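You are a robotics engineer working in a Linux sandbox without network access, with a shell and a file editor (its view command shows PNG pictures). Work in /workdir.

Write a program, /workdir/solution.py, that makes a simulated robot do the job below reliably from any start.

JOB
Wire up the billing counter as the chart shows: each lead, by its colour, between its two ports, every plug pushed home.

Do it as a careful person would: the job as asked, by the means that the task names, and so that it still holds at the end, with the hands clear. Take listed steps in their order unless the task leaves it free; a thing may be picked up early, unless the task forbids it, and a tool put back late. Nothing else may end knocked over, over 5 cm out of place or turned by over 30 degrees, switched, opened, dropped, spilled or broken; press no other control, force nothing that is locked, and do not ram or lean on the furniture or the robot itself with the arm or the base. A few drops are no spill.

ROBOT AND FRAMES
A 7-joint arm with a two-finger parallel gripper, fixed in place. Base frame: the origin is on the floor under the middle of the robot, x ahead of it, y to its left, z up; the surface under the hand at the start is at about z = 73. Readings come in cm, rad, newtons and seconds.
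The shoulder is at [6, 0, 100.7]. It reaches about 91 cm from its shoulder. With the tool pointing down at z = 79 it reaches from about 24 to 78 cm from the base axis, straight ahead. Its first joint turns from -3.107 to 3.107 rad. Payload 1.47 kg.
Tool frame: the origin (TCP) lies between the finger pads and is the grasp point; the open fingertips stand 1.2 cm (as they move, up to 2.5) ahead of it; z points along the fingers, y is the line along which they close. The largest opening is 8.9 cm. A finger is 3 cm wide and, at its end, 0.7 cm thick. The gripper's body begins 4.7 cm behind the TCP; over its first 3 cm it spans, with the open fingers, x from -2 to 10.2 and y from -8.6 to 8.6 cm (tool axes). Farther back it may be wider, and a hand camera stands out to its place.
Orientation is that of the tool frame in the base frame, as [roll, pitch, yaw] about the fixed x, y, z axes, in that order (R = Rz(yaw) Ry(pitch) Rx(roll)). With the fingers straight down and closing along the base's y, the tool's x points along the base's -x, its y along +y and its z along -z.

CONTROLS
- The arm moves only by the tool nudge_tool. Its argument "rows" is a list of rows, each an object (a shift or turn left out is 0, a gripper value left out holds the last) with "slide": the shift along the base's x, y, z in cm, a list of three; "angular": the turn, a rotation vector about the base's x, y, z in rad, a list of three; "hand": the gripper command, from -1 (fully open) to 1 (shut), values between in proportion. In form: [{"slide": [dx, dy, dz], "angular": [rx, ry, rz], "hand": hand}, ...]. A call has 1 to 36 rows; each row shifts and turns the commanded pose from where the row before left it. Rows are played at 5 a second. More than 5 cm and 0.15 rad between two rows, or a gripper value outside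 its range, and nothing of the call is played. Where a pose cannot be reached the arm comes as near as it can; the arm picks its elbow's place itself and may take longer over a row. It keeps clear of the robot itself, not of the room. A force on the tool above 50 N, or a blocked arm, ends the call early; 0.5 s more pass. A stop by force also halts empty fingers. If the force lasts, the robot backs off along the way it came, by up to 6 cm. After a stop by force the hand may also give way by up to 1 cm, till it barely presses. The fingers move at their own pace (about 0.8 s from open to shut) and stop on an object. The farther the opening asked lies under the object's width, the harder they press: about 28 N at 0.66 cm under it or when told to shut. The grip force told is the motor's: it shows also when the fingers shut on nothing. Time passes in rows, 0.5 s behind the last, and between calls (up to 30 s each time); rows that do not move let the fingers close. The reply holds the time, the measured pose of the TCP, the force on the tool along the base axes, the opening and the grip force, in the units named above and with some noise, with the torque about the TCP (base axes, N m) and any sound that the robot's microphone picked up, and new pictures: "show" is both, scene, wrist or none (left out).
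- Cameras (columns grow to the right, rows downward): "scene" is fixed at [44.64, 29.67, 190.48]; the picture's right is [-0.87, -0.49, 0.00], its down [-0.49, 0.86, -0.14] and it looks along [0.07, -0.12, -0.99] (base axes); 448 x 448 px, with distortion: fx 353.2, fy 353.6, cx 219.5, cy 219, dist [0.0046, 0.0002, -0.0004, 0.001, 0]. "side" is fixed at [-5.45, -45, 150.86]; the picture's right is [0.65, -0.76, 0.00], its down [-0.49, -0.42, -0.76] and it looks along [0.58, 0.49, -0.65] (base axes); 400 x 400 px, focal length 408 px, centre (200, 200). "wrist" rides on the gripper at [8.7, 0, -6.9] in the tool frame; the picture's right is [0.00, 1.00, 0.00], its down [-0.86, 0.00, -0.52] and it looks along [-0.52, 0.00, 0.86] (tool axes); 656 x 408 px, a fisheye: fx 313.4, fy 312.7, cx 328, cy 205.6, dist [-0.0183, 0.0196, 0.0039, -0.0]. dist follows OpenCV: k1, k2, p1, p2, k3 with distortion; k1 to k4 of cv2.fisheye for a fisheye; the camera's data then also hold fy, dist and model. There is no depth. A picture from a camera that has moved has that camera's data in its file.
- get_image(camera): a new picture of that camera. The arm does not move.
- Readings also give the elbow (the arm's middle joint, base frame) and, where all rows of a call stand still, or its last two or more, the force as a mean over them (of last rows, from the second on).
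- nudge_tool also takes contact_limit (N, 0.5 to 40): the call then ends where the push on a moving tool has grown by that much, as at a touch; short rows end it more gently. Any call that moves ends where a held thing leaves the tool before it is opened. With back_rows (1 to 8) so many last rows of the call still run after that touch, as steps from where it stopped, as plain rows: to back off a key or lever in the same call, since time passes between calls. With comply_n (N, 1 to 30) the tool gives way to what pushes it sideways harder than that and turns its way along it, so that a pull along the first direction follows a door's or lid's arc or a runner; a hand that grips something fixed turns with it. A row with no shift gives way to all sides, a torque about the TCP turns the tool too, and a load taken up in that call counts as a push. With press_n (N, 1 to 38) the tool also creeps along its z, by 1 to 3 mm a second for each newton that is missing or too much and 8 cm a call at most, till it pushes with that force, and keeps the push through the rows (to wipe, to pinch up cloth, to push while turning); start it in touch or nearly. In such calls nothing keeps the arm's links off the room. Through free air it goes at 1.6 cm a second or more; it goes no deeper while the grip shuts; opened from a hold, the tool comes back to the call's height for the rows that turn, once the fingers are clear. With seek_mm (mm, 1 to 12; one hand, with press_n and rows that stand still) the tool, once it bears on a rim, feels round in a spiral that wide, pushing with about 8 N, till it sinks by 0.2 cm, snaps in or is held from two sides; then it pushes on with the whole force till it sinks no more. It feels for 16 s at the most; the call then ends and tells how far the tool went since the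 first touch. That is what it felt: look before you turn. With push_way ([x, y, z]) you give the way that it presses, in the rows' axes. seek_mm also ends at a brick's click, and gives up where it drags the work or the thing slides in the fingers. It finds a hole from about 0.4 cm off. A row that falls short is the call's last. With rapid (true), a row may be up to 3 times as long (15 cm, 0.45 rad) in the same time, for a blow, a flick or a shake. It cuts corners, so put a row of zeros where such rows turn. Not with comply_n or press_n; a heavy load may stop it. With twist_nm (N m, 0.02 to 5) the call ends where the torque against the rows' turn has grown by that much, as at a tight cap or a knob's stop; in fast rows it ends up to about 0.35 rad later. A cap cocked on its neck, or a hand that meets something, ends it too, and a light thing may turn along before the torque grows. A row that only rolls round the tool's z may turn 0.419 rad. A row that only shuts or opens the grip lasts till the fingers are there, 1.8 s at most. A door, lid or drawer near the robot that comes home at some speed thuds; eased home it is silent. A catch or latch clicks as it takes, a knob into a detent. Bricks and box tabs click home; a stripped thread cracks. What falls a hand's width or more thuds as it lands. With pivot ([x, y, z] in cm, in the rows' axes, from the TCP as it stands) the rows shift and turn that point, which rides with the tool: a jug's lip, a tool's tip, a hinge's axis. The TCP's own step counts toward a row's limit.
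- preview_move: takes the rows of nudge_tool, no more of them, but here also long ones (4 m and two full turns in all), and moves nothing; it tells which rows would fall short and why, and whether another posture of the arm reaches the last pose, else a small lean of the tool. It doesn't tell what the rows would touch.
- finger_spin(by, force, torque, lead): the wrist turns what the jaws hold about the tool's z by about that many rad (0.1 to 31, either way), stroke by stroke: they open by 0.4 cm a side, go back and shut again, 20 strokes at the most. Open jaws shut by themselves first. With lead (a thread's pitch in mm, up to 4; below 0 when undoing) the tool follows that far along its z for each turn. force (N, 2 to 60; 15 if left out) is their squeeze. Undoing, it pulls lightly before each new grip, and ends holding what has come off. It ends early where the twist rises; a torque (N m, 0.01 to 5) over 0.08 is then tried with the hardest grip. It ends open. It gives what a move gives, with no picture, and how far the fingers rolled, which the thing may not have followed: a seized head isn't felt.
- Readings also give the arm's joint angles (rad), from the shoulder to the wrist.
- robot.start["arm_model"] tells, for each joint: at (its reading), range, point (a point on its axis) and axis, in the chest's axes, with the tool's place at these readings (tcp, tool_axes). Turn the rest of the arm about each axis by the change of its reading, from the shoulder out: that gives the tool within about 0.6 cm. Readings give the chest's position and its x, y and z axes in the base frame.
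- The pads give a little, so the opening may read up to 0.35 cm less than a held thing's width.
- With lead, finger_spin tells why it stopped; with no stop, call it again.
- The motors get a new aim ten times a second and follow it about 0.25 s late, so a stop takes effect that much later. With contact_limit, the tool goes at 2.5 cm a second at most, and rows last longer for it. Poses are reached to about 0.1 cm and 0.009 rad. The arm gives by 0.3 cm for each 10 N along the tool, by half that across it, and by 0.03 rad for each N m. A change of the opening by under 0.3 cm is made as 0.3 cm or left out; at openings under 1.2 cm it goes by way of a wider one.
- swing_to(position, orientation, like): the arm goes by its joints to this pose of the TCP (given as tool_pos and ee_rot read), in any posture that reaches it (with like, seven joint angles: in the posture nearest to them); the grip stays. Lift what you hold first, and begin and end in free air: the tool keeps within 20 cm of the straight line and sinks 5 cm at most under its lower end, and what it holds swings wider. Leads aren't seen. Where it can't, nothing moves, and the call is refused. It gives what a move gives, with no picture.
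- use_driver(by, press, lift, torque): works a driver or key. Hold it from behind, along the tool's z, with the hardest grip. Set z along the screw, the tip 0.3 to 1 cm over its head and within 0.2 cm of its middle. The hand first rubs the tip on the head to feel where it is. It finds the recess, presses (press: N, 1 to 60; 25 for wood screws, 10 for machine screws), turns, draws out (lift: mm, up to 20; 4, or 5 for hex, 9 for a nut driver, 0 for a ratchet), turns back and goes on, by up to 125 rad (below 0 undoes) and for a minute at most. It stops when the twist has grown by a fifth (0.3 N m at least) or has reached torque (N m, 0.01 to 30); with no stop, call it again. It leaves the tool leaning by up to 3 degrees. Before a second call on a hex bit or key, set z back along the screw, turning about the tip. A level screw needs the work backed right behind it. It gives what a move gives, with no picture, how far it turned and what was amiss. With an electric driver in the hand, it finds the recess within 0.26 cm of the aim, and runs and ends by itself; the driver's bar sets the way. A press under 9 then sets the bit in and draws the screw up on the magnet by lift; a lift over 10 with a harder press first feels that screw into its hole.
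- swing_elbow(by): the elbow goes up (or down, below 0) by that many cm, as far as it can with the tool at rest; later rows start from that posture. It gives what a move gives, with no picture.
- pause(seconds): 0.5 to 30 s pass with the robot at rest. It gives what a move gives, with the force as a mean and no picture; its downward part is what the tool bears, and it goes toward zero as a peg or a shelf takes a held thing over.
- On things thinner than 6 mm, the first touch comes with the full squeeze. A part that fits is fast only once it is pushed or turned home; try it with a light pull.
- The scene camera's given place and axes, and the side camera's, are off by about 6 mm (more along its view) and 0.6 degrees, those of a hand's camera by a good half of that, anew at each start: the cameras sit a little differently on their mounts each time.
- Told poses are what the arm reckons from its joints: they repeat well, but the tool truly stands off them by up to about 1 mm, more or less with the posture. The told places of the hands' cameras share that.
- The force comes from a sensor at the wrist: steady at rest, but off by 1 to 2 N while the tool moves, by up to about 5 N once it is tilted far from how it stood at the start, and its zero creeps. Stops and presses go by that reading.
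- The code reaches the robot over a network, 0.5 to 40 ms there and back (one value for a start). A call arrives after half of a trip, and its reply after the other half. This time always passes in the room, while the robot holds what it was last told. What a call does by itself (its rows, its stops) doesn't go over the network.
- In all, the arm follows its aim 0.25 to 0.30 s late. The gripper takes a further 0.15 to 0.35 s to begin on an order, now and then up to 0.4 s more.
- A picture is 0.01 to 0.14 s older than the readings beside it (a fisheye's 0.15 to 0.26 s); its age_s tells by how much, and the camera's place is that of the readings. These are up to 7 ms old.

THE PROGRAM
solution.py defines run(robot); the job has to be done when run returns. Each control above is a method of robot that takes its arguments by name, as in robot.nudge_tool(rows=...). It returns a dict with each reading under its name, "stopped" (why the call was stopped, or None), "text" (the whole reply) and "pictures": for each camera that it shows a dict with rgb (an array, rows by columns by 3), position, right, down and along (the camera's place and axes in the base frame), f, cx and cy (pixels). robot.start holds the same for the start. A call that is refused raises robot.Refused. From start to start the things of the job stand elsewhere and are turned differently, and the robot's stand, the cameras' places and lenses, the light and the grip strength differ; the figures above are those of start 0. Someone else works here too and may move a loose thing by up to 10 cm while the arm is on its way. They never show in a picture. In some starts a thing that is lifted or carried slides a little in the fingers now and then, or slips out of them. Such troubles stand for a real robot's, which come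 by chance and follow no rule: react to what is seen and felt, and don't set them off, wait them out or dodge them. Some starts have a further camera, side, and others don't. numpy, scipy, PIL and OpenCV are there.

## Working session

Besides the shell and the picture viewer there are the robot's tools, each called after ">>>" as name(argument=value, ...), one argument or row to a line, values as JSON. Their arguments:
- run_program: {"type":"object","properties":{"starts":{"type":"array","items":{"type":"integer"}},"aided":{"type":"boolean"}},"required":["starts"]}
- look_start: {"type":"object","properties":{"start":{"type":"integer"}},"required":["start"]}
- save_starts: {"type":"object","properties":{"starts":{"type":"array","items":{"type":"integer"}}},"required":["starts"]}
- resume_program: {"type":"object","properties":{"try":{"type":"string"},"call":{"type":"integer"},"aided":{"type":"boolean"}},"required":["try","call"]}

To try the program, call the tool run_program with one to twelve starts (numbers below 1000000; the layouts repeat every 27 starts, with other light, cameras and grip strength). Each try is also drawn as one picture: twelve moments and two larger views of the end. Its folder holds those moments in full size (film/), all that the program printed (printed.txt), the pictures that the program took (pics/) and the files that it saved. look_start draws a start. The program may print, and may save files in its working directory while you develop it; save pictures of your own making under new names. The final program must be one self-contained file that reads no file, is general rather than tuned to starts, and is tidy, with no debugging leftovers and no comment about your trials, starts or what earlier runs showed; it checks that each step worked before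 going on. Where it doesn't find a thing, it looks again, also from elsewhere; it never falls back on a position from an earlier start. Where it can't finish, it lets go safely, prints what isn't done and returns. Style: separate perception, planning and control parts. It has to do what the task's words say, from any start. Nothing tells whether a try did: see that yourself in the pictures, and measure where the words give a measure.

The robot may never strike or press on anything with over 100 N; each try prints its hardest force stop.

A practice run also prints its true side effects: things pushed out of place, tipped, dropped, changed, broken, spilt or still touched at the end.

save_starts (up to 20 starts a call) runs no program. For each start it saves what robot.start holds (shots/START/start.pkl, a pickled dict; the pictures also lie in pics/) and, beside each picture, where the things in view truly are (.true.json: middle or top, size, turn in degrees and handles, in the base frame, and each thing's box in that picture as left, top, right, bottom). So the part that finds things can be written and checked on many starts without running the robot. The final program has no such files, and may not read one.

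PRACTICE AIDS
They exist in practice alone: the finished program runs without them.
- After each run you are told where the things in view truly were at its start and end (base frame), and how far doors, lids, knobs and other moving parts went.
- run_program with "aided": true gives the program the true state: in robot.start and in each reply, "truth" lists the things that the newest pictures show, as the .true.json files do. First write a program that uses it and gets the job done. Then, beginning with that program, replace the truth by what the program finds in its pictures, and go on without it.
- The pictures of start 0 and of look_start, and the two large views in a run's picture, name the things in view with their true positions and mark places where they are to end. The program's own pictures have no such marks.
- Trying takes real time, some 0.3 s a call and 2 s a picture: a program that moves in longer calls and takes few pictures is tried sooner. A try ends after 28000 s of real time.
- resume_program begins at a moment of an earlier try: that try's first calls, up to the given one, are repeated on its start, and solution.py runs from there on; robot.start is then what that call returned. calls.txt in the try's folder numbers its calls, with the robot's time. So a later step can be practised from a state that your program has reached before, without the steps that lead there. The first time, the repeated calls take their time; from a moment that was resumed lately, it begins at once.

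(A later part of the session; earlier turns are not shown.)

View /workdir/tmp/s.png

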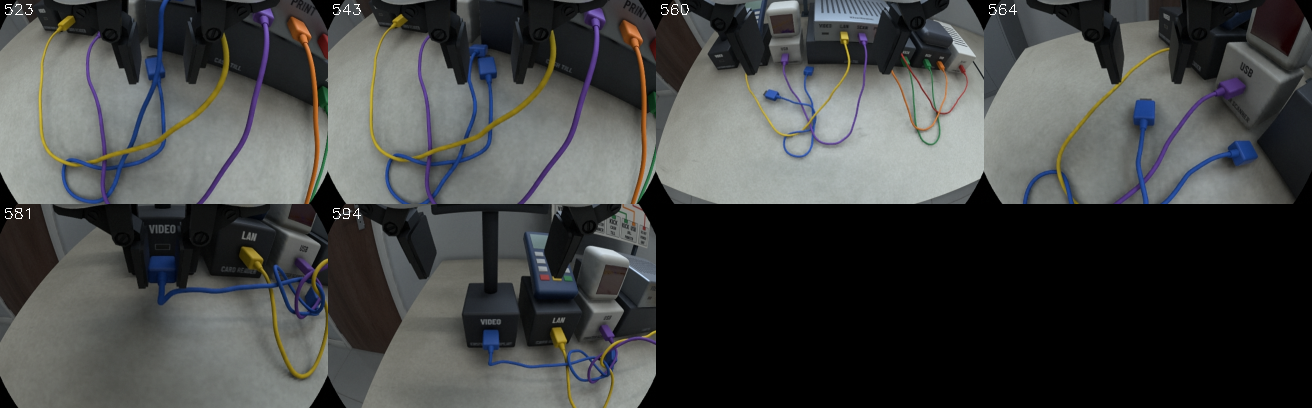

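```bash
cd /workdir; ls; ls src dev | head -100; wc -l src/*.py; cat dev/build.sh
```

```text
dev
pics
runs
shots
solution.py
src
start0
tmp
dev:
__pycache__
ba0.py
back.py
base.py
build.sh
chk.py
col.py
dbg.py
drag.py
ed.py
final_036.py
final_037.py
final_043.py
final_044.py
fing.py
front.py
kc.py
kv.py
lg.sh
mont.py
orange.py
plugview.py
rs.sh
seq.py
sheet.py
sm.py
sol.py
src_020
src_022
src_030
src_034
src_035
src_036
src_042
src_044
st.py
surv.py
t1.py
t2.py
t3.py
t4.py
t5.py
t_chart.py
t_clear.py
t_first.py
t_flip.py
t_gr.py
t_held.py
t_held2.py
t_kind.py
t_lab.py
t_miss.py
t_ord.py
t_over.py
t_pass.py
t_plug.py
t_reach.py
t_row.py
t_stage.py
t_surv0.py
t_sw.py
tail_r.py
tail_round.py
tail_s.py
tail_survey.py
tail_x.py
top.py
tq.sh
tr.sh
truth.py
vw.py

src:
1_geometry.py
2_perception.py
3_planning.py
4_control.py
5_job.py
   234 src/1_geometry.py
   589 src/2_perception.py
   694 src/3_planning.py
   156 src/4_control.py
   542 src/5_job.py
  2215 total
#!/bin/bash
# build.sh [final | tails...]
cd /workdir; cat src/[1-9]*.py dev/dbg.py > dev/sol.py
if [ "$1" = final ]; then cat src/[1-9]*.py | grep -v '# DBG$' > solution.py; python3 dev/chk.py solution.py; exit; fi
cp dev/sol.py solution.py
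for f in "$@"; do cat $f >> solution.py; done
python3 dev/chk.py solution.py
```

```bash
cd /workdir; diff -ru dev/src_044 src | head -500
```

```text
diff -ru dev/src_044/2_perception.py src/2_perception.py
--- dev/src_044/2_perception.py	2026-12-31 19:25:17.981933994 +0000
+++ src/2_perception.py	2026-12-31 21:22:26.307796041 +0000
@@ -471,6 +471,20 @@
     return poses
 
 
+def find_crossings(colours, plug, plugs, table_z):
+    """Where the cord of a plug runs under other cords, away from any plugs: each point with the colour on top."""
+    masks, middle = {colour: colours.mask(colour) for colour in HUES}, np.s_[9:16, 9:16]
+    for spot in trace_cord(colours, plug, table_z, CORD_LENGTH / 2):
+        patch = plane_grid(spot.place([-1.2, -1.2, 0]), spot.axes[:, 0], spot.axes[:, 1], (2.4, 2.4), 0.1)
+        shown = {colour: colours.view.sample(mask, patch) for colour, mask in masks.items()}
+        broken = shown.pop(plug.colour)[middle].max(0).min() < 0.5
+        colour = max(shown, key=lambda each: shown[each].mean())
+        if (broken and shown[colour][middle].mean() > 0.2 and shown[colour].mean() < 0.4
+                and colours.view.sample(colours.open, patch).min() > 0.99
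+                and all(np.linalg.norm(spot.position - other.pose.position) > 2.5 for other in plugs)):
+            yield spot.position, colour
+
+
 def cord_offset(colours, colour, spot):
     """The shift across a spot to where a view shows a cord of a colour, or None if there is none."""
     across = np.linspace(-1.0, 1.0, 21)
diff -ru dev/src_044/3_planning.py src/3_planning.py
--- dev/src_044/3_planning.py	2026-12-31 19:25:17.981897924 +0000
+++ src/3_planning.py	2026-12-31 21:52:06.166343254 +0000
@@ -145,15 +145,17 @@
 class Lead:
     """A lead with its two sockets, the left one first, and its loose plugs as they were last seen.
 
-    loop holds points of the counter where its cord will lie once it is plugged in, and clearings counts the
-    tries to take other plugs from there.  Since one of its plugs last went home, tries and grasps tell what
-    was tried, and rolled where a plug was found on its side.
+    crossings tells where its cord was seen to run under others.  loop holds points of the counter where the
+    cord will lie once it is plugged in, and clearings counts the tries to take other plugs from there.  Since
+    one of its plugs last went home, tries and grasps tell what was tried, and rolled where a plug was found on
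+    its side.
     """
     colour: str
     kind: Kind
     sockets: list
     loop: np.ndarray
     loose: list = field(default_factory=list)
+    crossings: list = field(default_factory=list)
     clearings: int = 0
     tries: int = 0
     grasps: list = field(default_factory=list)
@@ -168,6 +170,12 @@
         """Where the cord leaves the plugs that are seated."""
         return [socket.plug_pose(BODY_LENGTH / 2 + BOOT_LENGTH).position for socket in self.sockets if socket.seated]
 
+    def first_crossing(self, other):
+        """How far from the row the lead first runs under another one."""
+        home = self.sockets[0].home.pose
+        return min((-home.local(point)[0] for point, colour in self.crossings if colour == other.colour),
+                   default=math.inf)
+
     def would_cover(self, plug):
         """Whether the lead, once it is plugged in, will keep the fingers from a plug."""
         homes = [socket.home.pose.position for socket in self.empty]
@@ -281,10 +289,16 @@
                for upper in lead.sockets for other in leads if other is not lead for lower in other.empty)
 
 
+def overlays(lead, leads):
+    """How many loose leads lie on top of this one where they first cross, so that its plugs would wind them up."""
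+    return sum(lead.first_crossing(other) < other.first_crossing(lead) for other in leads if not other.anchors)
+
+
 def next_lead(leads):
     """The lead to work on: one that is half done, else the one that will hinder least; hard ones wait their turn."""
     return min((lead for lead in leads if lead.empty), default=None, key=lambda lead: (
-        lead.tries * len(lead.empty) // 6, len(lead.empty), covering_risk(lead, leads) + overhangs(lead, leads)))
+        lead.tries * len(lead.empty) // 6, len(lead.empty),
+        covering_risk(lead, leads) + overhangs(lead, leads) + 3 * overlays(lead, leads)))
 
 
 def draping_cost(move, lateral, row):
@@ -317,9 +331,10 @@
 
 @dataclass(frozen=True, eq=False)
 class Entry:
-    """A level spot where the fingers come down, and how wide they are open then."""
+    """A level spot where the fingers come down, how wide they are open then, and how high above it they stop."""
     spot: Pose
     opening: float
+    height: float = 0.0
 
     def crowding(self, clutter, margin):
         """How much of the clutter, in square cm as seen from above, lies between the fingers or within a margin."""
@@ -331,7 +346,7 @@
 class Grasp:
     """Where and how wide to grip.  Only a direct grasp is fit to push the plug into its port.
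 
-    With a detour, the fingers come down elsewhere, open, and slide to the plug, pushing cords out of their way.
+    With a detour, the fingers come down elsewhere and slide to the plug, pushing cords out of their way.
     With a roll, the plug is tipped over by that angle as it is put down.  A grasp that turns round begins in the
     posture of its side and ends in the other one, which puts a twist into the cord.
     """
@@ -356,7 +371,7 @@
 
     @property
     def entry_tool(self):
-        return self.tool.shifted((self.entry.spot.position - self.spot.position) * [1, 1, 0])
+        return self.tool.shifted((self.entry.spot.position - self.spot.position) * [1, 1, 0] + UP * self.entry.height)
 
     def shifted(self, by):
         return replace(self, spot=self.spot.shifted(by), tool=self.tool.shifted(by))
@@ -381,6 +396,18 @@
             yield entry, 1.5 + 0.3 * abs(forward) + 2 * entry.crowding(clutter, 0.9)
 
 
+def side_detours(grasp, height, clutter, table_z):
+    """Free entries beside a grasp, from which shut fingers slide over it under hanging cords, with their costs."""
+    high, low = clutter[clutter[:, 2] > table_z + height], clutter[clutter[:, 2] < table_z + height + 0.6]
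+    cost = 5 + 9 * (grasp.entry.crowding(low, 0.35) > 0.15) + 2 * grasp.entry.crowding(low, 0.9)
+    for side in (1, -1):
+        for across in (0.0, 1.2, 1.9, 2.6, 3.4):
+            entry = Entry(grasp.spot.shifted(side * across * grasp.spot.axes[:, 1]), 0.0, height)
+            if entry.crowding(high, 0.8) < 0.15:
+                yield entry, cost + 0.5 * across
+                break
+
+
 def grasp_at(spot, table_z, tilt, width, spare, direct, cost):
     """A grasp with the middle of the fingertips over a level spot, along its x, and just clear of the counter."""
     axes = tool_axes(heading_of(spot.axes[:, 0]), tilt)
@@ -487,6 +514,10 @@
             if grasp.direct and nearby > 0.15:
                 for entry, cost in ways_in:
                     yield replace(grasp, detour=entry, cost=grasp.cost + cost + 0.5 * nearby)
+            if crowded:
+                height = 0.7 if grasp.on_cord else move.plug.kind.height + 0.2
+                for entry, cost in side_detours(grasp, height, clutter, table_z):
+                    yield replace(grasp, detour=entry, cost=grasp.cost + cost)
 
     def choose_grasp(self, move, cord, clutter):
         """The cheapest grasp for a move that is within reach and has not been tried in vain, or None."""
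@@ -559,13 +590,19 @@
                   else [Pose(self.row.to_base([min(begin[0], CORRIDOR), begin[1], height]), start.axes)])
         return [start.shifted(UP * 2.0), *rising, Pose(self.row.to_base([CORRIDOR, end[1], height]), goal.axes), goal]
 
-    def shifting_way(self, grasp, tool):
-        """Poses of the tool that take a plug to above another place: on its cord it is dragged, else it is carried."""
-        if grasp.on_cord:
+    def shifting_way(self, plug, grasp, tool, dragged):
+        """Poses of the tool that drag a plug to another place, or draw it back from the row and carry it there.
+
+        A plug that droops from its cord is carried higher, and trails as it comes down.
+        """
+        if dragged:
             return [grasp.tool.shifted(UP), tool.shifted(UP)]
-        height = UP * (10.0 if np.linalg.norm(tool.position - grasp.tool.position) > 7.0 else 3.0)
-        drawn = grasp.tool.shifted(UP * 2.0 - 1.5 * ahead(self.row.heading))
-        return [drawn, drawn.shifted(height - UP * 2.0), tool.shifted(height), tool.shifted(UP * 3.0)]
+        height = 13.0 if grasp.on_cord else 10.0 if np.linalg.norm(tool.position - grasp.tool.position) > 7.0 else 3.0
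+        back = np.clip(self.row.to_row(plug.pose.position)[0] + 8.0, 1.5, 5.0)
+        drawn = grasp.tool.shifted(-back * ahead(self.row.heading))
+        beyond = 1.2 * grasp.on_cord * np.cross(tool.axes[:, 1], UP)
+        return [drawn.shifted(UP * 2.0), drawn.shifted(UP * height),
+                tool.shifted(UP * height + 2 * beyond), tool.shifted(UP * 3.0 + beyond)]
 
     def hanging_way(self, lead, grasp):
         """Poses of the tool that take a plug, nose up, above the lead's seated plug, until the cord is taut."""
@@ -575,7 +612,10 @@
         return [grasp.tool.shifted(UP * 10.0), *above]
 
     def resting_plugs(self, move, grasp):
-        """The ways in which a plug might come to lie, without passing the lead's other plug or tautening its cord."""
+        """The ways in which a plug might come to lie, without passing the lead's other plug or tautening its cord.
+
+        Each comes with whether the plug is dragged there by its cord, rather than carried.
+        """
         plug, lead, laterals = move.plug, move.lead, [socket.lateral for socket in self.sockets]
         chord = plug.pose.position - grasp.spot.position
         veer, deepest = 1.4 if np.linalg.norm(chord) < 5.2 else 0.8, -28.0 if grasp.on_cord else -22.0
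@@ -586,19 +626,22 @@
                          for other in lead.others(plug))
             taut = any(np.linalg.norm(point - anchor) > 0.75 * CORD_LENGTH for anchor in lead.anchors)
             if 2.5 < np.linalg.norm(back) < 20 and not passes and not taut:
-                if not grasp.on_cord:
-                    yield lying(plug.colour, plug.kind, point, lead.resting_heading(plug, point), self.row.table_z)
-                elif abs(wrap(heading_of(back) - heading_of(chord))) < veer:
-                    yield lying(plug.colour, plug.kind, point, heading_of(back), self.row.table_z)
+                place = partial(lying, plug.colour, plug.kind, point, table_z=self.row.table_z)
+                if np.linalg.norm(chord) < 8.5 and into > -22.5:
+                    yield place(lead.resting_heading(plug, point)), False
+                if grasp.on_cord and abs(wrap(heading_of(back) - heading_of(chord))) < veer:
+                    yield place(heading_of(back)), True
 
     def resting_cost(self, move, grasp, resting, obstacles):
-        """The cost of laying a plug down near things and loops, with its cord on plugs, or by dragging other cords."""
+        """The cost of laying a plug down: far off, near things and loops, with its cord on plugs, or dragging cords."""
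         def cramp(points, needed=3.4, **stretch):
             return max(0.0, needed - room_beside(resting.pose, points, **stretch)) ** 2
 
         shift = (resting.pose.position - move.plug.pose.position) * [1, 1, 0]
         drags = room_beside(move.plug.pose, obstacles, -1.5, -4.0) < 0.6 and shift @ move.plug.pose.axes[:, 0] < 1.0
+        before, after = (abs(move.socket.home.pose.local(each.pose.position)[1]) for each in (move.plug, resting))
         cost = (0.25 * np.linalg.norm(shift) + 6 * cramp(obstacles, front=2.0) + 10 * drags
+                + 0.8 * max(0.0, after - before) * len(move.lead.anchors)
                 + 2 * cramp([plug.pose.position for _, plug in foreign_plugs(move.lead, self.leads)], 3.0, back=-12.0)
                 + 5 * sum(np.linalg.norm(old.spot.position - resting.pose.position) < 3 for old in move.lead.grasps)
                 + 0.5 * draping_cost(move, self.row.to_row(resting.pose.position)[1], self.row))
@@ -634,17 +677,18 @@
         return None
 
     def free_spot(self, move, grasp, obstacles):
-        """The tool's pose for putting a plug down where it lies clear and, if that can be, ready for its socket."""
+        """The tool's pose and way for putting a plug where it lies clear and, if that can be, ready for its socket."""
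         places = []
-        for resting in self.resting_plugs(move, grasp):
+        for resting, dragged in self.resting_plugs(move, grasp):
             then = replace(move, plug=resting)
             regrasps = self.with_sides(next(body_grasps(resting, self.row.table_z)), then)
             regrasp = min(regrasps, key=lambda option: option.cost)
-            places.append((regrasp.cost + self.resting_cost(move, grasp, resting, obstacles), regrasp, then))
-        places = [(cost + 12 * (not self.allows(regrasp, then)), then.plug)
-                  for cost, regrasp, then in sorted(places, key=lambda place: place[0])[:120]]
-        for _, resting in sorted(places, key=lambda place: place[0]):
+            cost = regrasp.cost + self.resting_cost(move, grasp, resting, obstacles) - 4 * dragged
+            places.append((cost, regrasp, then, dragged))
+        places = [(cost + 12 * (not self.allows(regrasp, then)), then.plug, dragged)
+                  for cost, regrasp, then, dragged in sorted(places, key=lambda place: place[0])[:120]]
+        for _, resting, dragged in sorted(places, key=lambda place: place[0]):
             if tool := self.laying_pose(move, grasp, resting):
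-                dbg("  aside to", self.row.to_row(resting.pose.position)[:2], round(wrap(resting.heading - self.row.heading), 2), "cost", round(_, 1), "turn", round(wrap(heading_of(tool.axes[:, 1]) - heading_of(grasp.tool.axes[:, 1])), 2))  # DBG
-                return tool
+                dbg("  aside to", self.row.to_row(resting.pose.position)[:2], round(wrap(resting.heading - self.row.heading), 2), "cost", round(_, 1), "turn", round(wrap(heading_of(tool.axes[:, 1]) - heading_of(grasp.tool.axes[:, 1])), 2), "DRAG" * dragged)  # DBG
+                return tool, self.shifting_way(move.plug, grasp, tool, dragged)
         raise Trouble("there was no room to put a plug down")
diff -ru dev/src_044/5_job.py src/5_job.py
--- dev/src_044/5_job.py	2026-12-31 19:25:17.981953124 +0000
+++ src/5_job.py	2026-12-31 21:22:59.392195194 +0000
@@ -142,12 +142,14 @@
         return find_plugs(colours, self.row, lead.colour, lead.kind, self.planner.seated_plugs())[:len(lead.empty)]
 
     def overview(self, lateral):
-        """Look down on the counter and note where the loose plugs lie."""
+        """Look down on the counter and note where the loose plugs lie and where their cords cross."""
         self.to_hub(lateral, 1 if lateral > self.lateral_of(self.arm.model.shoulder) else -1)
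         colours = Colours(self.arm.look(gap=FULL_GAP))
         found = {lead: self.loose_plugs(colours, lead) for lead in self.leads if lead.empty}
         for lead, plugs in found.items():
             lead.remember(plugs)
+            for plug in plugs:
+                lead.crossings += find_crossings(colours, plug, sum(found.values(), []), self.row.table_z)
         return colours, found
 
     def search(self, lead):
@@ -168,7 +170,7 @@
         cord = max((trace_cord(colours, plug, self.row.table_z) for colours in reversed(views)), key=len)
         clutter = find_clutter(views, plug, cord, self.row.table_z)
         grasp = self.planner.choose_grasp(move, cord, clutter)
-        dbg("  plug", self.row.to_row(plug.pose.position)[:2], round(wrap(plug.heading - self.row.heading), 2), round(plug.fit, 2), "cord", len(cord), "->", round(move.socket.lateral), grasp and f"{'direct' if grasp.direct else 'ASIDE'} cost {grasp.cost:.1f} at {plug.pose.local(grasp.spot.position)[0]:.1f} w{grasp.width} o{grasp.opening:.1f} side {grasp.side} tilt {math.acos(-grasp.tool.axes[2, 2]):.2f}" + " ROUND" * grasp.turns_round + (f" DETOUR{plug.pose.local(grasp.entry.spot.position)[0]:.1f}" if grasp.detour else ""), "k", keep("plug", views[-1].view, plug, grasp, clutter))  # DBG
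+        dbg("  plug", self.row.to_row(plug.pose.position)[:2], round(wrap(plug.heading - self.row.heading), 2), round(plug.fit, 2), "cord", len(cord), "->", round(move.socket.lateral), grasp and f"{'direct' if grasp.direct else 'ASIDE'} cost {grasp.cost:.1f} at {plug.pose.local(grasp.spot.position)[0]:.1f} w{grasp.width} o{grasp.opening:.1f} side {grasp.side} tilt {math.acos(-grasp.tool.axes[2, 2]):.2f}" + " ROUND" * grasp.turns_round + (f" DETOUR{plug.pose.local(grasp.entry.spot.position)[0]:.1f}" if grasp.detour else "") + (f" SIDE{grasp.spot.local(grasp.entry.spot.position)[1]:.1f}" if grasp.entry.height else ""), "k", keep("plug", views[-1].view, plug, grasp, clutter))  # DBG
         return grasp
 
     def choose_move(self, moves, overview):
@@ -227,6 +229,13 @@
             move.lead.grasps.append(grasp)
         return move, grasp
 
+    def slide_in(self, grasp, tool):
+        """Take the fingers from a detour's entry to the pose of the grip, and open them on the way."""
+        over = not grasp.entry.height or self.arm.go(tool.shifted(UP * grasp.entry.height), step=0.5, limit=CORD_PULL)
+        self.arm.set_gap(grasp.opening)
+        if not (over and self.arm.go(tool.shifted(UP * 0.05), step=0.5, limit=CORD_PULL)):
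+            raise Trouble("the fingers could not slide to the plug")
+
     def grip(self, grasp):
         """Lower the fingers round a plug or its cord and shut them."""
         self.trail = []
@@ -243,9 +252,7 @@
         touching = self.arm.reply["stopped"] or self.arm.pull[2] > 1.8
         tool = grasp.tool.shifted(UP * (short + 0.1 if touching else 0.0))
         if grasp.detour:
-            self.arm.set_gap(grasp.opening)
-            if not self.arm.go(tool.shifted(UP * 0.05), step=0.5, limit=CORD_PULL):
-                raise Trouble("the fingers could not slide to the plug")
+            self.slide_in(grasp, tool)
         self.arm.settle(tool)
         self.arm.set_gap(0.0)
         if self.arm.reply["stopped"] or not 0.3 * grasp.width < self.arm.gap < grasp.width + 1.0:
@@ -269,9 +276,9 @@
 
     def lay_aside(self, move, grasp, overview):
         """Take a plug that can't stay or be used as it lies to a better place."""
-        tool = self.planner.free_spot(move, grasp, find_obstacles(overview, self.row, move.plug))
+        tool, way = self.planner.free_spot(move, grasp, find_obstacles(overview, self.row, move.plug))
         self.grip(grasp)
-        self.carry(self.planner.shifting_way(grasp, tool))
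+        self.carry(way)
         if grasp.roll:
             self.tip_over(grasp, tool)
         else:
@@ -374,8 +381,7 @@
                     break
                 home = press(force)
         self.offset_from_home(socket)  # DBG
-        press(1.0)
-        return home
+        return press(1.0) or home
 
     def draw_out(self, socket):
         self.arm.go(self.arm.pose.shifted(-(socket.home.kind.nose + 0.8) * ahead(self.row.heading)), step=0.4)
@@ -462,7 +468,7 @@
         out = self.revisit(socket)
         if out is None:
             socket.seated = False
-        elif out > max(socket.seen_out, 0.0) + 0.3:
+        elif out > max(socket.seen_out, 0.0) + 0.2:
             self.plug_in_again(socket, out - socket.seen_out)
         else:
             socket.checked = True
```

```bash
cd /workdir; cat src/5_job.py
```

```text
# =============================================================================
# The job
# =============================================================================

PUSHES = (20.0, 26.0, 32.0, 38.0)
ARM_GIVE = 0.21
CATCH_OUT = 0.72
CORD_PULL = 5.0
MAX_TRIES = 18
MAX_CLEARINGS = 3
MAX_ROUNDS = 4


class Job:
    """Surveys the counter, then takes each plug to its port and checks it."""

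    def __init__(self, robot):
        self.robot, self.arm = robot, Arm(robot)
        self.row = self.planner = None
        self.leads = []
        self.trail = []  # the poses by which the thing in the fingers was brought from the counter

    # --- getting about ---------------------------------------------------------

    def lateral_of(self, point):
        return self.row.to_row(point)[1]

    def give_way(self):
        """Follow a cord that pulls at the hand until it is slack."""
        for _ in range(4):
            pull = self.arm.pull * [1, 1, 0]
            goal = self.arm.pose.shifted(2.0 * ahead(heading_of(pull)))
            if np.linalg.norm(pull) < 1.2 or self.planner.clearance(goal, self.arm.gap) < 1.5:
                return
            self.arm.go(goal, step=1.0, limit=CORD_PULL)

    def travel(self, *poses, gap=None):
        """Take the empty hand through poses, giving way to any cord that holds it."""
        for pose in poses:
            for _ in range(8):
                if self.arm.go(pose, gap=gap, limit=CORD_PULL):
                    break
                dbg("NOTE hooked", self.arm.pull.round())  # DBG
                self.give_way()
                if self.row.to_row(self.arm.pose.position)[2] > TRAVEL_HEIGHT - 2:
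                    gap = FULL_GAP
            else:
                raise Trouble("a cord holds the hand")

    def lift_clear(self):
        """Lift the empty hand out of the cords."""
        lift = self.row.table_z + TRAVEL_HEIGHT - self.arm.pose.position[2]
        if lift > 1.0:
            goal = self.planner.within_reach(self.arm.pose.shifted(UP * lift))
            try:
                self.travel(goal)
            except Trouble:
                self.travel(self.arm.model.for_side(goal.shifted(-3 * ahead(self.row.heading)), self.arm.side))

    def rise(self):
        """Leave the counter and the devices for the nearest hub; the fingers open wide, so that cords slide off."""
        self.lift_clear()
        here = self.arm.pose
        hub = hub_pose(self.row, self.arm.model.shoulder, self.lateral_of(here.position))
        upright = Pose(hub.position, tool_axes(heading_of(here.axes[:, 1]) - math.pi / 2, 0.0))
        if np.linalg.norm(hub.position - here.position) > 0.5:
            self.travel(self.arm.model.for_side(upright, self.arm.side), gap=FULL_GAP)

    def to_hub(self, lateral, side):
        self.rise()
        self.arm.swing(hub_pose(self.row, self.arm.model.shoulder, lateral), side)

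    # --- the survey --------------------------------------------------------------

    def locate_row(self):
        """Find the row of devices, if need be by turning to look elsewhere."""
        views = [self.arm.view(), View.of(self.robot.start["pictures"]["scene"])]
        shoulder = self.arm.model.shoulder
        for bearing in (0.4, -0.4, 1.0, -1.0, None):
            found = find_row(views, shoulder)
            if found:
                return found[0]
            if bearing is not None:
                self.arm.swing(Pose(shoulder + 32 * ahead(bearing) + 10 * UP, tool_axes(bearing, 0.0)), self.arm.side)
                views.append(self.arm.look())
        raise Trouble("the row of devices was not found")

    def walk_along(self, side, first, beyond):
        """Close views of the fronts, from near the arm's middle to past the last label on one side."""
        centre = self.lateral_of(self.arm.model.shoulder)
        self.to_hub(centre + 18 * side, side)
        views, outermost = [], first + 14
        for number in range(12):
            distance = first + 7 * number
            poses = (survey_pose(self.row, centre + side * distance, each, side) for each in (number, 3))
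            pose = next(filter(self.arm.model.reaches, poses), None)
            if pose is None or distance > outermost + beyond:
                break
            if self.arm.swivelled:
                self.to_hub(centre + side * max(distance, 18), side)
            views.append(self.arm.look(pose, gap=FULL_GAP))
            labels = [side * (self.lateral_of(anchor) - centre) for _, anchor in find_labels(views[-1], self.row)]
            outermost = max([outermost] + labels)
        return views

    def look_at_chart(self, middle):
        for offset in (0, 8, -8, 16, -16):
            pose = chart_pose(self.row, middle + offset)
            self.to_hub(middle + offset, self.arm.side)
            chart = read_chart(self.arm.look(self.arm.model.for_side(pose, self.arm.side)), self.row)
            if chart:
                return chart
        raise Trouble("the chart could not be read")

    def survey_once(self, views, first, beyond):
        """Add the views of a walk to either side to the latest ones, and match the ports they show with the chart."""
        self.arm.mount = np.zeros(6)
        del views[:-16]
        for side in (self.arm.side, -self.arm.side):
            views += self.walk_along(side, first, beyond)
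        self.row, ports, self.arm.mount = survey_ports(views, self.row)
        laterals = [self.lateral_of(port.centre) for port in ports]
        self.leads = match_chart(self.row, ports, self.look_at_chart((min(laterals) + max(laterals)) / 2))
        dbg("survey", round(self.row.heading, 3), round(self.row.distance, 2), self.arm.mount, len(views), len(ports), [s.kind.name[:3] for s in self.leads])  # DBG

    def survey(self):
        """Find the ports and give each its colour from the chart."""
        self.row, views = self.locate_row(), []
        self.planner = Planner(self.arm.model, self.row, [])
        for number, first in enumerate((3.5, 7.0, 5.0, 1.5, 6.0, 2.5)):
            self.attempt(self.survey_once, views, first, 23.0 if number else 16.0)
            if self.leads:
                self.planner = Planner(self.arm.model, self.row, self.leads)
                return
        raise Trouble("the ports that were found do not match the chart")

    # --- finding and taking a plug -------------------------------------------------

    def loose_plugs(self, colours, lead):
        return find_plugs(colours, self.row, lead.colour, lead.kind, self.planner.seated_plugs())[:len(lead.empty)]

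    def overview(self, lateral):
        """Look down on the counter and note where the loose plugs lie and where their cords cross."""
        self.to_hub(lateral, 1 if lateral > self.lateral_of(self.arm.model.shoulder) else -1)
        colours = Colours(self.arm.look(gap=FULL_GAP))
        found = {lead: self.loose_plugs(colours, lead) for lead in self.leads if lead.empty}
        for lead, plugs in found.items():
            lead.remember(plugs)
            for plug in plugs:
                lead.crossings += find_crossings(colours, plug, sum(found.values(), []), self.row.table_z)
        return colours, found

    def search(self, lead):
        """Find a lead's loose plugs, and return the view from above that shows them."""
        start = np.mean([self.lateral_of(plug.pose.position) for plug in lead.loose]
                        or [socket.lateral for socket in lead.sockets]) + 3.0 * (lead.tries % 3 - 1)
        best = [], None
        for number, offset in enumerate((0, 7, -12, 18, -24, 30, -36)):
            colours, found = self.overview(start + offset)
            best = max(best, (found[lead], colours), key=lambda option: len(option[0]))
            if len(best[0]) == len(lead.empty) or (best[0] and number >= 2):
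                lead.loose = best[0]
                return best[1]
        raise Trouble(f"no loose {lead.colour} plug was found")

    def plan_grasp(self, move, views):
        plug = move.plug
        cord = max((trace_cord(colours, plug, self.row.table_z) for colours in reversed(views)), key=len)
        clutter = find_clutter(views, plug, cord, self.row.table_z)
        grasp = self.planner.choose_grasp(move, cord, clutter)
        dbg("  plug", self.row.to_row(plug.pose.position)[:2], round(wrap(plug.heading - self.row.heading), 2), round(plug.fit, 2), "cord", len(cord), "->", round(move.socket.lateral), grasp and f"{'direct' if grasp.direct else 'ASIDE'} cost {grasp.cost:.1f} at {plug.pose.local(grasp.spot.position)[0]:.1f} w{grasp.width} o{grasp.opening:.1f} side {grasp.side} tilt {math.acos(-grasp.tool.axes[2, 2]):.2f}" + " ROUND" * grasp.turns_round + (f" DETOUR{plug.pose.local(grasp.entry.spot.position)[0]:.1f}" if grasp.detour else "") + (f" SIDE{grasp.spot.local(grasp.entry.spot.position)[1]:.1f}" if grasp.entry.height else ""), "k", keep("plug", views[-1].view, plug, grasp, clutter))  # DBG
        return grasp

    def choose_move(self, moves, overview):
        """The best of some moves, with its grasp."""
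        options = [(grasp.cost + pairing_cost(move, self.row), move, grasp) for move in moves
                   if (grasp := self.plan_grasp(move, [overview]))]
        if not options:
            raise Trouble("no plug of the lead can be reached")
        return min(options, key=lambda option: option[0])[1:]

    def hover(self, grasp):
        """Go over the place of a grasp, and look."""
        goal = grasp.tool.shifted(UP * HOVER)
        if grasp.side != self.arm.side:
            self.to_hub(self.lateral_of(goal.position), grasp.side)
        shift, rotation = self.arm.pose.gap_to(goal)
        if np.linalg.norm(shift) > 4.0 or np.linalg.norm(rotation) > 0.5:
            self.lift_clear()
            self.travel(*self.planner.way_over(self.arm.pose, goal, grasp.side), gap=max(grasp.opening, 3.5))
        return Colours(self.arm.look(goal, limit=CORD_PULL))

    def refit(self, plug, grasp, colours):
        """A plug as a close view shows it; its fit is zero if too little of it shows to grip its body."""
        seen = fit_lying(colours, plug, self.row.table_z, trust=0.25)
        if seen.fit > (0.55 if np.linalg.norm(seen.pose.position - plug.pose.position) < 1.5 else 0.72):
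            return seen
        if not grasp.on_cord and Window(colours, plug).shown(plug) < 0.15:
            raise Trouble(f"the {plug.colour} plug was not where it had been seen")
        return replace(plug, fit=0.0)

    def approach(self, move, grasp, overview):
        """Go over a plug, and correct its pose and the grasp by what close views show."""
        views = [overview, self.hover(grasp)]
        for _ in range(3):
            move = replace(move, plug=self.refit(move.plug, grasp, views[-1]))
            planned, grasp = grasp, self.plan_grasp(move, views)
            if grasp is None:
                raise Trouble(f"the {move.plug.colour} plug can't be reached")
            shift, rotation = planned.tool.gap_to(grasp.tool)
            if grasp.side == self.arm.side and np.linalg.norm(shift) < 2.5 and np.linalg.norm(rotation) < 0.4:
                break
            views.append(self.hover(grasp))
        if not grasp.on_cord:
            return move, grasp
        offset = cord_offset(views[-1], move.plug.colour, grasp.spot)
        if offset is None:
            raise Trouble(f"the {move.plug.colour} cord was not where it had been seen")
        return move, grasp.shifted(offset)

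    def prepare(self, moves, overview):
        """Choose a move and get the hand over its plug; the grasp is noted as tried, even if that fails."""
        move, grasp = self.choose_move(moves, overview)
        try:
            move, grasp = self.approach(move, grasp, overview)
        finally:
            move.lead.grasps.append(grasp)
        return move, grasp

    def slide_in(self, grasp, tool):
        """Take the fingers from a detour's entry to the pose of the grip, and open them on the way."""
        over = not grasp.entry.height or self.arm.go(tool.shifted(UP * grasp.entry.height), step=0.5, limit=CORD_PULL)
        self.arm.set_gap(grasp.opening)
        if not (over and self.arm.go(tool.shifted(UP * 0.05), step=0.5, limit=CORD_PULL)):
            raise Trouble("the fingers could not slide to the plug")

    def grip(self, grasp):
        """Lower the fingers round a plug or its cord and shut them."""
        self.trail = []
        longer = max(0.0, fingertip_depth(grasp.entry.opening) - fingertip_depth(grasp.width))
        entry = grasp.entry_tool.shifted(UP * longer)
        if grasp.detour:
            self.arm.go(Pose(np.array([*entry.position[:2], self.arm.pose.position[2]]), entry.axes),
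                        gap=grasp.entry.opening, limit=CORD_PULL)
        self.arm.go(entry.shifted(UP * 3.0), gap=grasp.entry.opening, limit=10)
        self.arm.go(entry, step=0.6, limit=6)
        short = self.arm.pose.position[2] - entry.position[2]
        if short > 0.45:
            raise Trouble("the fingers came down on something")
        touching = self.arm.reply["stopped"] or self.arm.pull[2] > 1.8
        tool = grasp.tool.shifted(UP * (short + 0.1 if touching else 0.0))
        if grasp.detour:
            self.slide_in(grasp, tool)
        self.arm.settle(tool)
        self.arm.set_gap(0.0)
        if self.arm.reply["stopped"] or not 0.3 * grasp.width < self.arm.gap < grasp.width + 1.0:
            self.arm.set_gap(grasp.opening)
            raise Trouble("the fingers did not close on the plug as planned")

    def carry(self, tools):
        """Take what the fingers hold through some poses of the tool, without tearing at a cord."""
        width = self.arm.gap
        for tool in [*map(self.planner.within_reach, tools[:-1]), *tools[-1:]]:
            for _ in range(12):
                arrived = self.arm.go(tool, step=2.0, limit=CORD_PULL + 1)
                if self.arm.gap < width - 0.25:
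                    raise Trouble("the plug slipped out of the fingers")
                if arrived or np.linalg.norm(self.arm.pull) > 3.0:
                    break
            if not arrived:
                dbg("NOTE pull", self.arm.pull.round())  # DBG
                raise Trouble("the lead caught on something")
            self.trail.append(tool)

    def lay_aside(self, move, grasp, overview):
        """Take a plug that can't stay or be used as it lies to a better place."""
        tool, way = self.planner.free_spot(move, grasp, find_obstacles(overview, self.row, move.plug))
        self.grip(grasp)
        self.carry(way)
        if grasp.roll:
            self.tip_over(grasp, tool)
        else:
            self.put_down(grasp, tool)

    def put_down(self, grasp, tool):
        self.arm.go(tool.shifted(UP * 0.2), step=0.8, limit=5)
        self.arm.set_gap(grasp.opening)
        self.arm.go(self.arm.pose.shifted(UP * 2.0), limit=CORD_PULL)
        self.arm.set_gap(grasp.opening + 1.8)

    def tip_over(self, grasp, tool):
        """Roll the held plug past its edge just over the counter, let it settle on its next face and draw back."""
        tipped = self.planner.tipped(grasp, tool)
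        self.carry([tipped.shifted(UP * 3.0)])
        self.arm.go(tipped, step=0.8, limit=5)
        self.arm.set_gap(grasp.opening)
        self.arm.go(self.arm.pose.shifted(-2.5 * tipped.axes[:, 2]), step=0.8, limit=CORD_PULL)
        self.travel(tool.shifted(UP * HOVER))
        dbg("NOTE tipped", grasp.roll)  # DBG

    def draw_taut(self, lead, grasp):
        """Lift the held plug until its cord is just taut, which takes the kinks out, and put it back."""
        *way, top = self.planner.hanging_way(lead, grasp)
        self.carry(way)
        slack = self.arm.force
        for _ in range(4):
            if self.arm.go(top, step=1.0, limit=1.5) or np.linalg.norm(self.arm.force - slack) > 1.0:
                break
        dbg("NOTE taut", self.row.to_row(self.arm.pose.position), self.arm.pull)  # DBG
        self.carry([*way[::-1], grasp.tool.shifted(UP * 3.0)])
        self.put_down(grasp, grasp.tool)

    def turn_over(self, move, grasp, overview):
        """Get a plug that the fingers found on its side to lie flat.  If tipping it over fails, a kink holds it."""
        lead, width = move.lead, self.arm.gap
        dbg("NOTE rolled", width)  # DBG
        if width > grasp.width and sum(old.direct for old in lead.grasps) < 2:
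            raise Trouble("the fingers closed on more than the plug")
        lead.grasps.remove(grasp)
        lead.rolled.append(move.plug)
        if lead.anchors and len(lead.rolled) % 2 == 0:
            self.draw_taut(lead, grasp)
        else:
            self.arm.set_gap(grasp.opening)
            self.lay_aside(move, tipping_grasp(grasp, width, len(lead.rolled)), overview)

    def make_room(self, lead):
        """Take a plug of another lead from where the loop of this one is going to lie."""
        other, plug = plugs_in_the_way(lead, self.leads)[0]
        lateral = self.lateral_of(plug.pose.position)
        overview, found = self.overview(lateral)
        moves = [Move(other, plug, socket, yields_to=lead)
                 for plug, socket in itertools.product(found[other], other.empty) if lead.would_cover(plug)]
        if moves:
            self.lay_aside(*self.prepare(moves, overview), overview)
            self.overview(lateral)

    # --- plugging in -------------------------------------------------------------------

    def line_up(self, socket):
        """Look at the held plug and its port.  Corrects how the plug is held, and returns the port's offset."""
        nose, held = socket.home.kind.nose, socket.held
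        view = self.arm.look(socket.plug_pose(nose + STANDOFF).then(held.inverse()), limit=10)
        plug = fit_held(Colours(view), replace(socket.home, pose=self.arm.pose.then(held)))
        change = self.arm.pose.then(held).inverse().then(plug.pose)
        drop, pitch = change.place([BODY_LENGTH / 2 + nose, 0, 0])[2], math.asin(change.axes[2, 0])
        anchor, fit = locate_patch(view, self.row, socket.port.anchor, socket.port.patch, 0.5)
        dbg("  held", change.position[1:], f"drop {drop:.2f} pitch {pitch:.2f} fit {plug.fit:.2f} port", ((anchor - socket.port.anchor) @ self.row.axes)[1:], round(fit, 2), "k", keep("held", view, plug))  # DBG
        if plug.fit < 0.4 or abs(drop) > 1.1 or abs(pitch) > 0.4:
            raise Trouble("the plug sits badly between the fingers")
        if abs(drop) < 0.25 and abs(pitch) < 0.15:
            change = Pose(change.position * [0, 1, 0], np.eye(3))
        socket.held = held.then(change)
        return anchor - socket.port.anchor if fit > 0.5 else np.zeros(3)

    def offset_from_home(self, socket):
        """How far the held plug stands out of its port while it is pressed, and how far off the port's axis."""
        local = socket.home.pose.local(self.arm.pose.place(socket.held.position))
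        dbg("  out", -local, self.arm.force, "seek" if "sank" in str(self.arm.reply["stopped"]) else "", "SNAP" * self.arm.snapped)  # DBG
        return ARM_GIVE - local[0], math.hypot(*local[1:])

    def push_in(self, socket, seek, doubtful):
        """From just before the port, find its mouth and push harder and harder.  True if the plug snaps home.

        In the mouth, a light push brings a plug up to its catch, which leaves it out by CATCH_OUT.
        """
        forward, nose = ahead(self.row.heading), socket.home.kind.nose
        press = partial(self.arm.press, forward, axes=socket.home.pose.then(socket.held.inverse()).axes,
                        tip=socket.held.place([BODY_LENGTH / 2 + nose, 0, 0]))
        home, out = press(10.0), self.offset_from_home(socket)[0]
        if out > nose + 0.3 and not doubtful:
            socket.held = socket.held.shifted((out - nose) * socket.held.axes[:, 0])
        elif not home:
            sank = (doubtful or out > CATCH_OUT + 0.35) and self.arm.seek(forward, seek)
            home = self.arm.snapped
            for force in PUSHES:
                out, astray = self.offset_from_home(socket)
                if home or astray > 0.55 or (out > CATCH_OUT + 0.45 and not sank):
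                    break
                home = press(force)
        self.offset_from_home(socket)  # DBG
        return press(1.0) or home

    def draw_out(self, socket):
        self.arm.go(self.arm.pose.shifted(-(socket.home.kind.nose + 0.8) * ahead(self.row.heading)), step=0.4)

    def insert(self, socket):
        """Bring the held plug's nose into its port and push it home."""
        for number, seek in enumerate((4, 4, 7)):
            offset = self.line_up(socket)
            hold = self.planner.pushing_hold(socket, socket.held)
            if hold is None:
                break
            socket.held = hold
            entry = socket.plug_pose(socket.home.kind.nose + 0.3).shifted(offset).then(socket.held.inverse())
            if self.arm.go(entry, step=0.5, limit=8):
                self.arm.settle(entry)
            if self.push_in(socket, seek, doubtful=number > 0):
                return
            self.draw_out(socket)
        raise Trouble(f"the {socket.home.colour} plug did not go into its port")

    def inspect(self, socket):
        """Look at a port from above: how far out its plug seems to stand, or None if none is in it."""
        self.lift_clear()
        for offset in (0.0, 4.0, -4.0):
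            tool = self.planner.within_reach(inspection_pose(self.row, socket.lateral + offset))
            self.travel(self.arm.model.for_side(tool, self.arm.side), gap=FULL_GAP)
            out, fit = fit_seated(Colours(self.arm.look()), socket.home)
            dbg("  seated", round(out, 2), round(fit, 2), socket.home.colour, round(socket.seen_out, 2), "k", keep("seated", self.arm.view(), socket.home))  # DBG
            if fit > 0.55 and out < socket.home.kind.nose + 0.2:
                return out
        return None

    def revisit(self, socket):
        side = 1 if socket.lateral > self.lateral_of(self.arm.model.shoulder) else -1
        if side != self.arm.side or abs(socket.lateral - self.lateral_of(self.arm.pose.position)) > 25:
            self.to_hub(socket.lateral, side)
        return self.inspect(socket)

    def plug_in(self, socket):
        """Push the held plug home, let go of it, and see that it stays."""
        self.insert(socket)
        self.arm.set_gap(socket.home.kind.width + 1.0)
        self.arm.go(self.arm.pose.shifted(-2.5 * self.arm.pose.axes[:, 2]), step=1.0, limit=CORD_PULL)
        out = self.inspect(socket)
        if out is None:
            raise Trouble(f"the {socket.home.colour} plug did not stay in its port")
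        socket.seated, socket.seen_out = True, out

    def connect(self, lead):
        """One try: take a loose plug and either plug it in or lay it ready for the next try."""
        for socket in lead.empty:
            if socket.held and (out := self.revisit(socket)) is not None:
                self.plug_in_again(socket, out)
                return
            socket.held = None
        overview = self.search(lead)
        move, grasp = self.prepare([Move(lead, *pair) for pair in itertools.product(lead.loose, lead.empty)], overview)
        if not grasp.direct:
            self.lay_aside(move, grasp, overview)
            return
        self.grip(grasp)
        if abs(self.arm.gap - grasp.width) > 0.14:
            self.turn_over(move, grasp, overview)
            return
        held = centred(self.arm.pose.inverse().then(move.plug.flat.pose))
        self.carry([pose.then(held.inverse()) for pose in self.planner.carrying_way(move, grasp)])
        move.socket.held = held
        self.plug_in(move.socket)
        lead.note_home(move.plug)

    def plug_in_again(self, socket, out):
        """Take hold of a plug that is only part of the way in its port, and plug it in anew."""
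        dbg("NOTE again")  # DBG
        tool, width = socket.plug_pose(out).then(socket.held.inverse()), socket.home.kind.width
        grasp = Grasp(tool, tool, width + 1.0, width, False, 0.0, self.arm.model.side_for(tool))
        self.hover(grasp)
        self.grip(grasp)
        socket.seated = False
        self.draw_out(socket)
        self.plug_in(socket)

    def check(self, socket):
        """See whether a plug is still home, and mend it if it stands out."""
        out = self.revisit(socket)
        if out is None:
            socket.seated = False
        elif out > max(socket.seen_out, 0.0) + 0.2:
            self.plug_in_again(socket, out - socket.seen_out)
        else:
            socket.checked = True

    # --- the whole job -------------------------------------------------------------------

    def lower(self):
        """Put down what the fingers hold, clear of the devices."""
        into, left, height = self.row.to_row(self.arm.pose.position)
        if height > 4.5:
            self.arm.go(Pose(self.row.to_base([min(into, -9.0), left, height]), self.arm.pose.axes), limit=CORD_PULL)
            self.arm.go(self.arm.pose.shifted(-UP * (height - 3.1)), step=1.0, limit=CORD_PULL)

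    def let_go(self):
        """Take whatever the fingers hold back to where it lay, or else down to the counter, and open them."""
        for step in (self.give_way, partial(self.carry, self.trail[::-1]), self.lower):
            try:
                if self.arm.holding:
                    step()
            except Trouble as trouble:
                dbg("NOTE letgo", trouble)  # DBG
                print(f"While putting a plug down, {trouble}.")
        if self.arm.reply["grasp_force"] > 5:
            self.arm.set_gap(self.arm.gap + 1.2)

    def attempt(self, step, *arguments):
        """Do a step; if it goes wrong, say so and let go."""
        try:
            step(*arguments)
        except Trouble as trouble:
            dbg("TROUBLE", trouble)  # DBG
            print(f"Setback: {trouble}.")
            self.let_go()

    def wire(self):
        """Plug in all leads, and go over the plugs until one round finds them all home."""
        sockets = sorted(self.planner.sockets, key=lambda socket: -socket.lateral)
        for lateral in np.linspace(sockets[0].lateral, sockets[-1].lateral, 5)[1:-1][::self.arm.side]:
            self.attempt(self.overview, lateral)
        for _ in range(MAX_ROUNDS):
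            while (lead := next_lead(self.leads)) and lead.tries < MAX_TRIES:
                keep_state(self)  # DBG
                if lead.clearings < MAX_CLEARINGS and plugs_in_the_way(lead, self.leads):
                    lead.clearings += 1
                    dbg("socket", plugs_in_the_way(lead, self.leads)[0][0].colour.upper(), "for", lead.colour, self.arm.reply["time_s"])  # DBG
                    self.attempt(self.make_room, lead)
                else:
                    lead.tries += 1
                    dbg("socket", lead.colour, len(lead.empty), "try", lead.tries, self.arm.reply["time_s"])  # DBG
                    self.attempt(self.connect, lead)
            dbg("socket check")  # DBG
            for socket in sockets[::self.arm.side]:
                socket.checked = False
                if socket.seated:
                    self.attempt(self.check, socket)
            if all(socket.checked or lead.tries >= MAX_TRIES for lead in self.leads for socket in lead.sockets):
                return


def run(robot):
    job = Job(robot)
    try:
        job.survey()
    except Trouble as trouble:
        print(f"No lead is plugged in: {trouble}.")
        return
    job.wire()
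    job.attempt(job.rise)
    missing = [f"{end} {lead.colour}" for lead in job.leads
               for end, socket in zip(("left", "right"), lead.sockets) if not socket.checked]
    print("Plugs that were not seen to be home: " + ", ".join(missing) if missing else "All plugs are home.")
```

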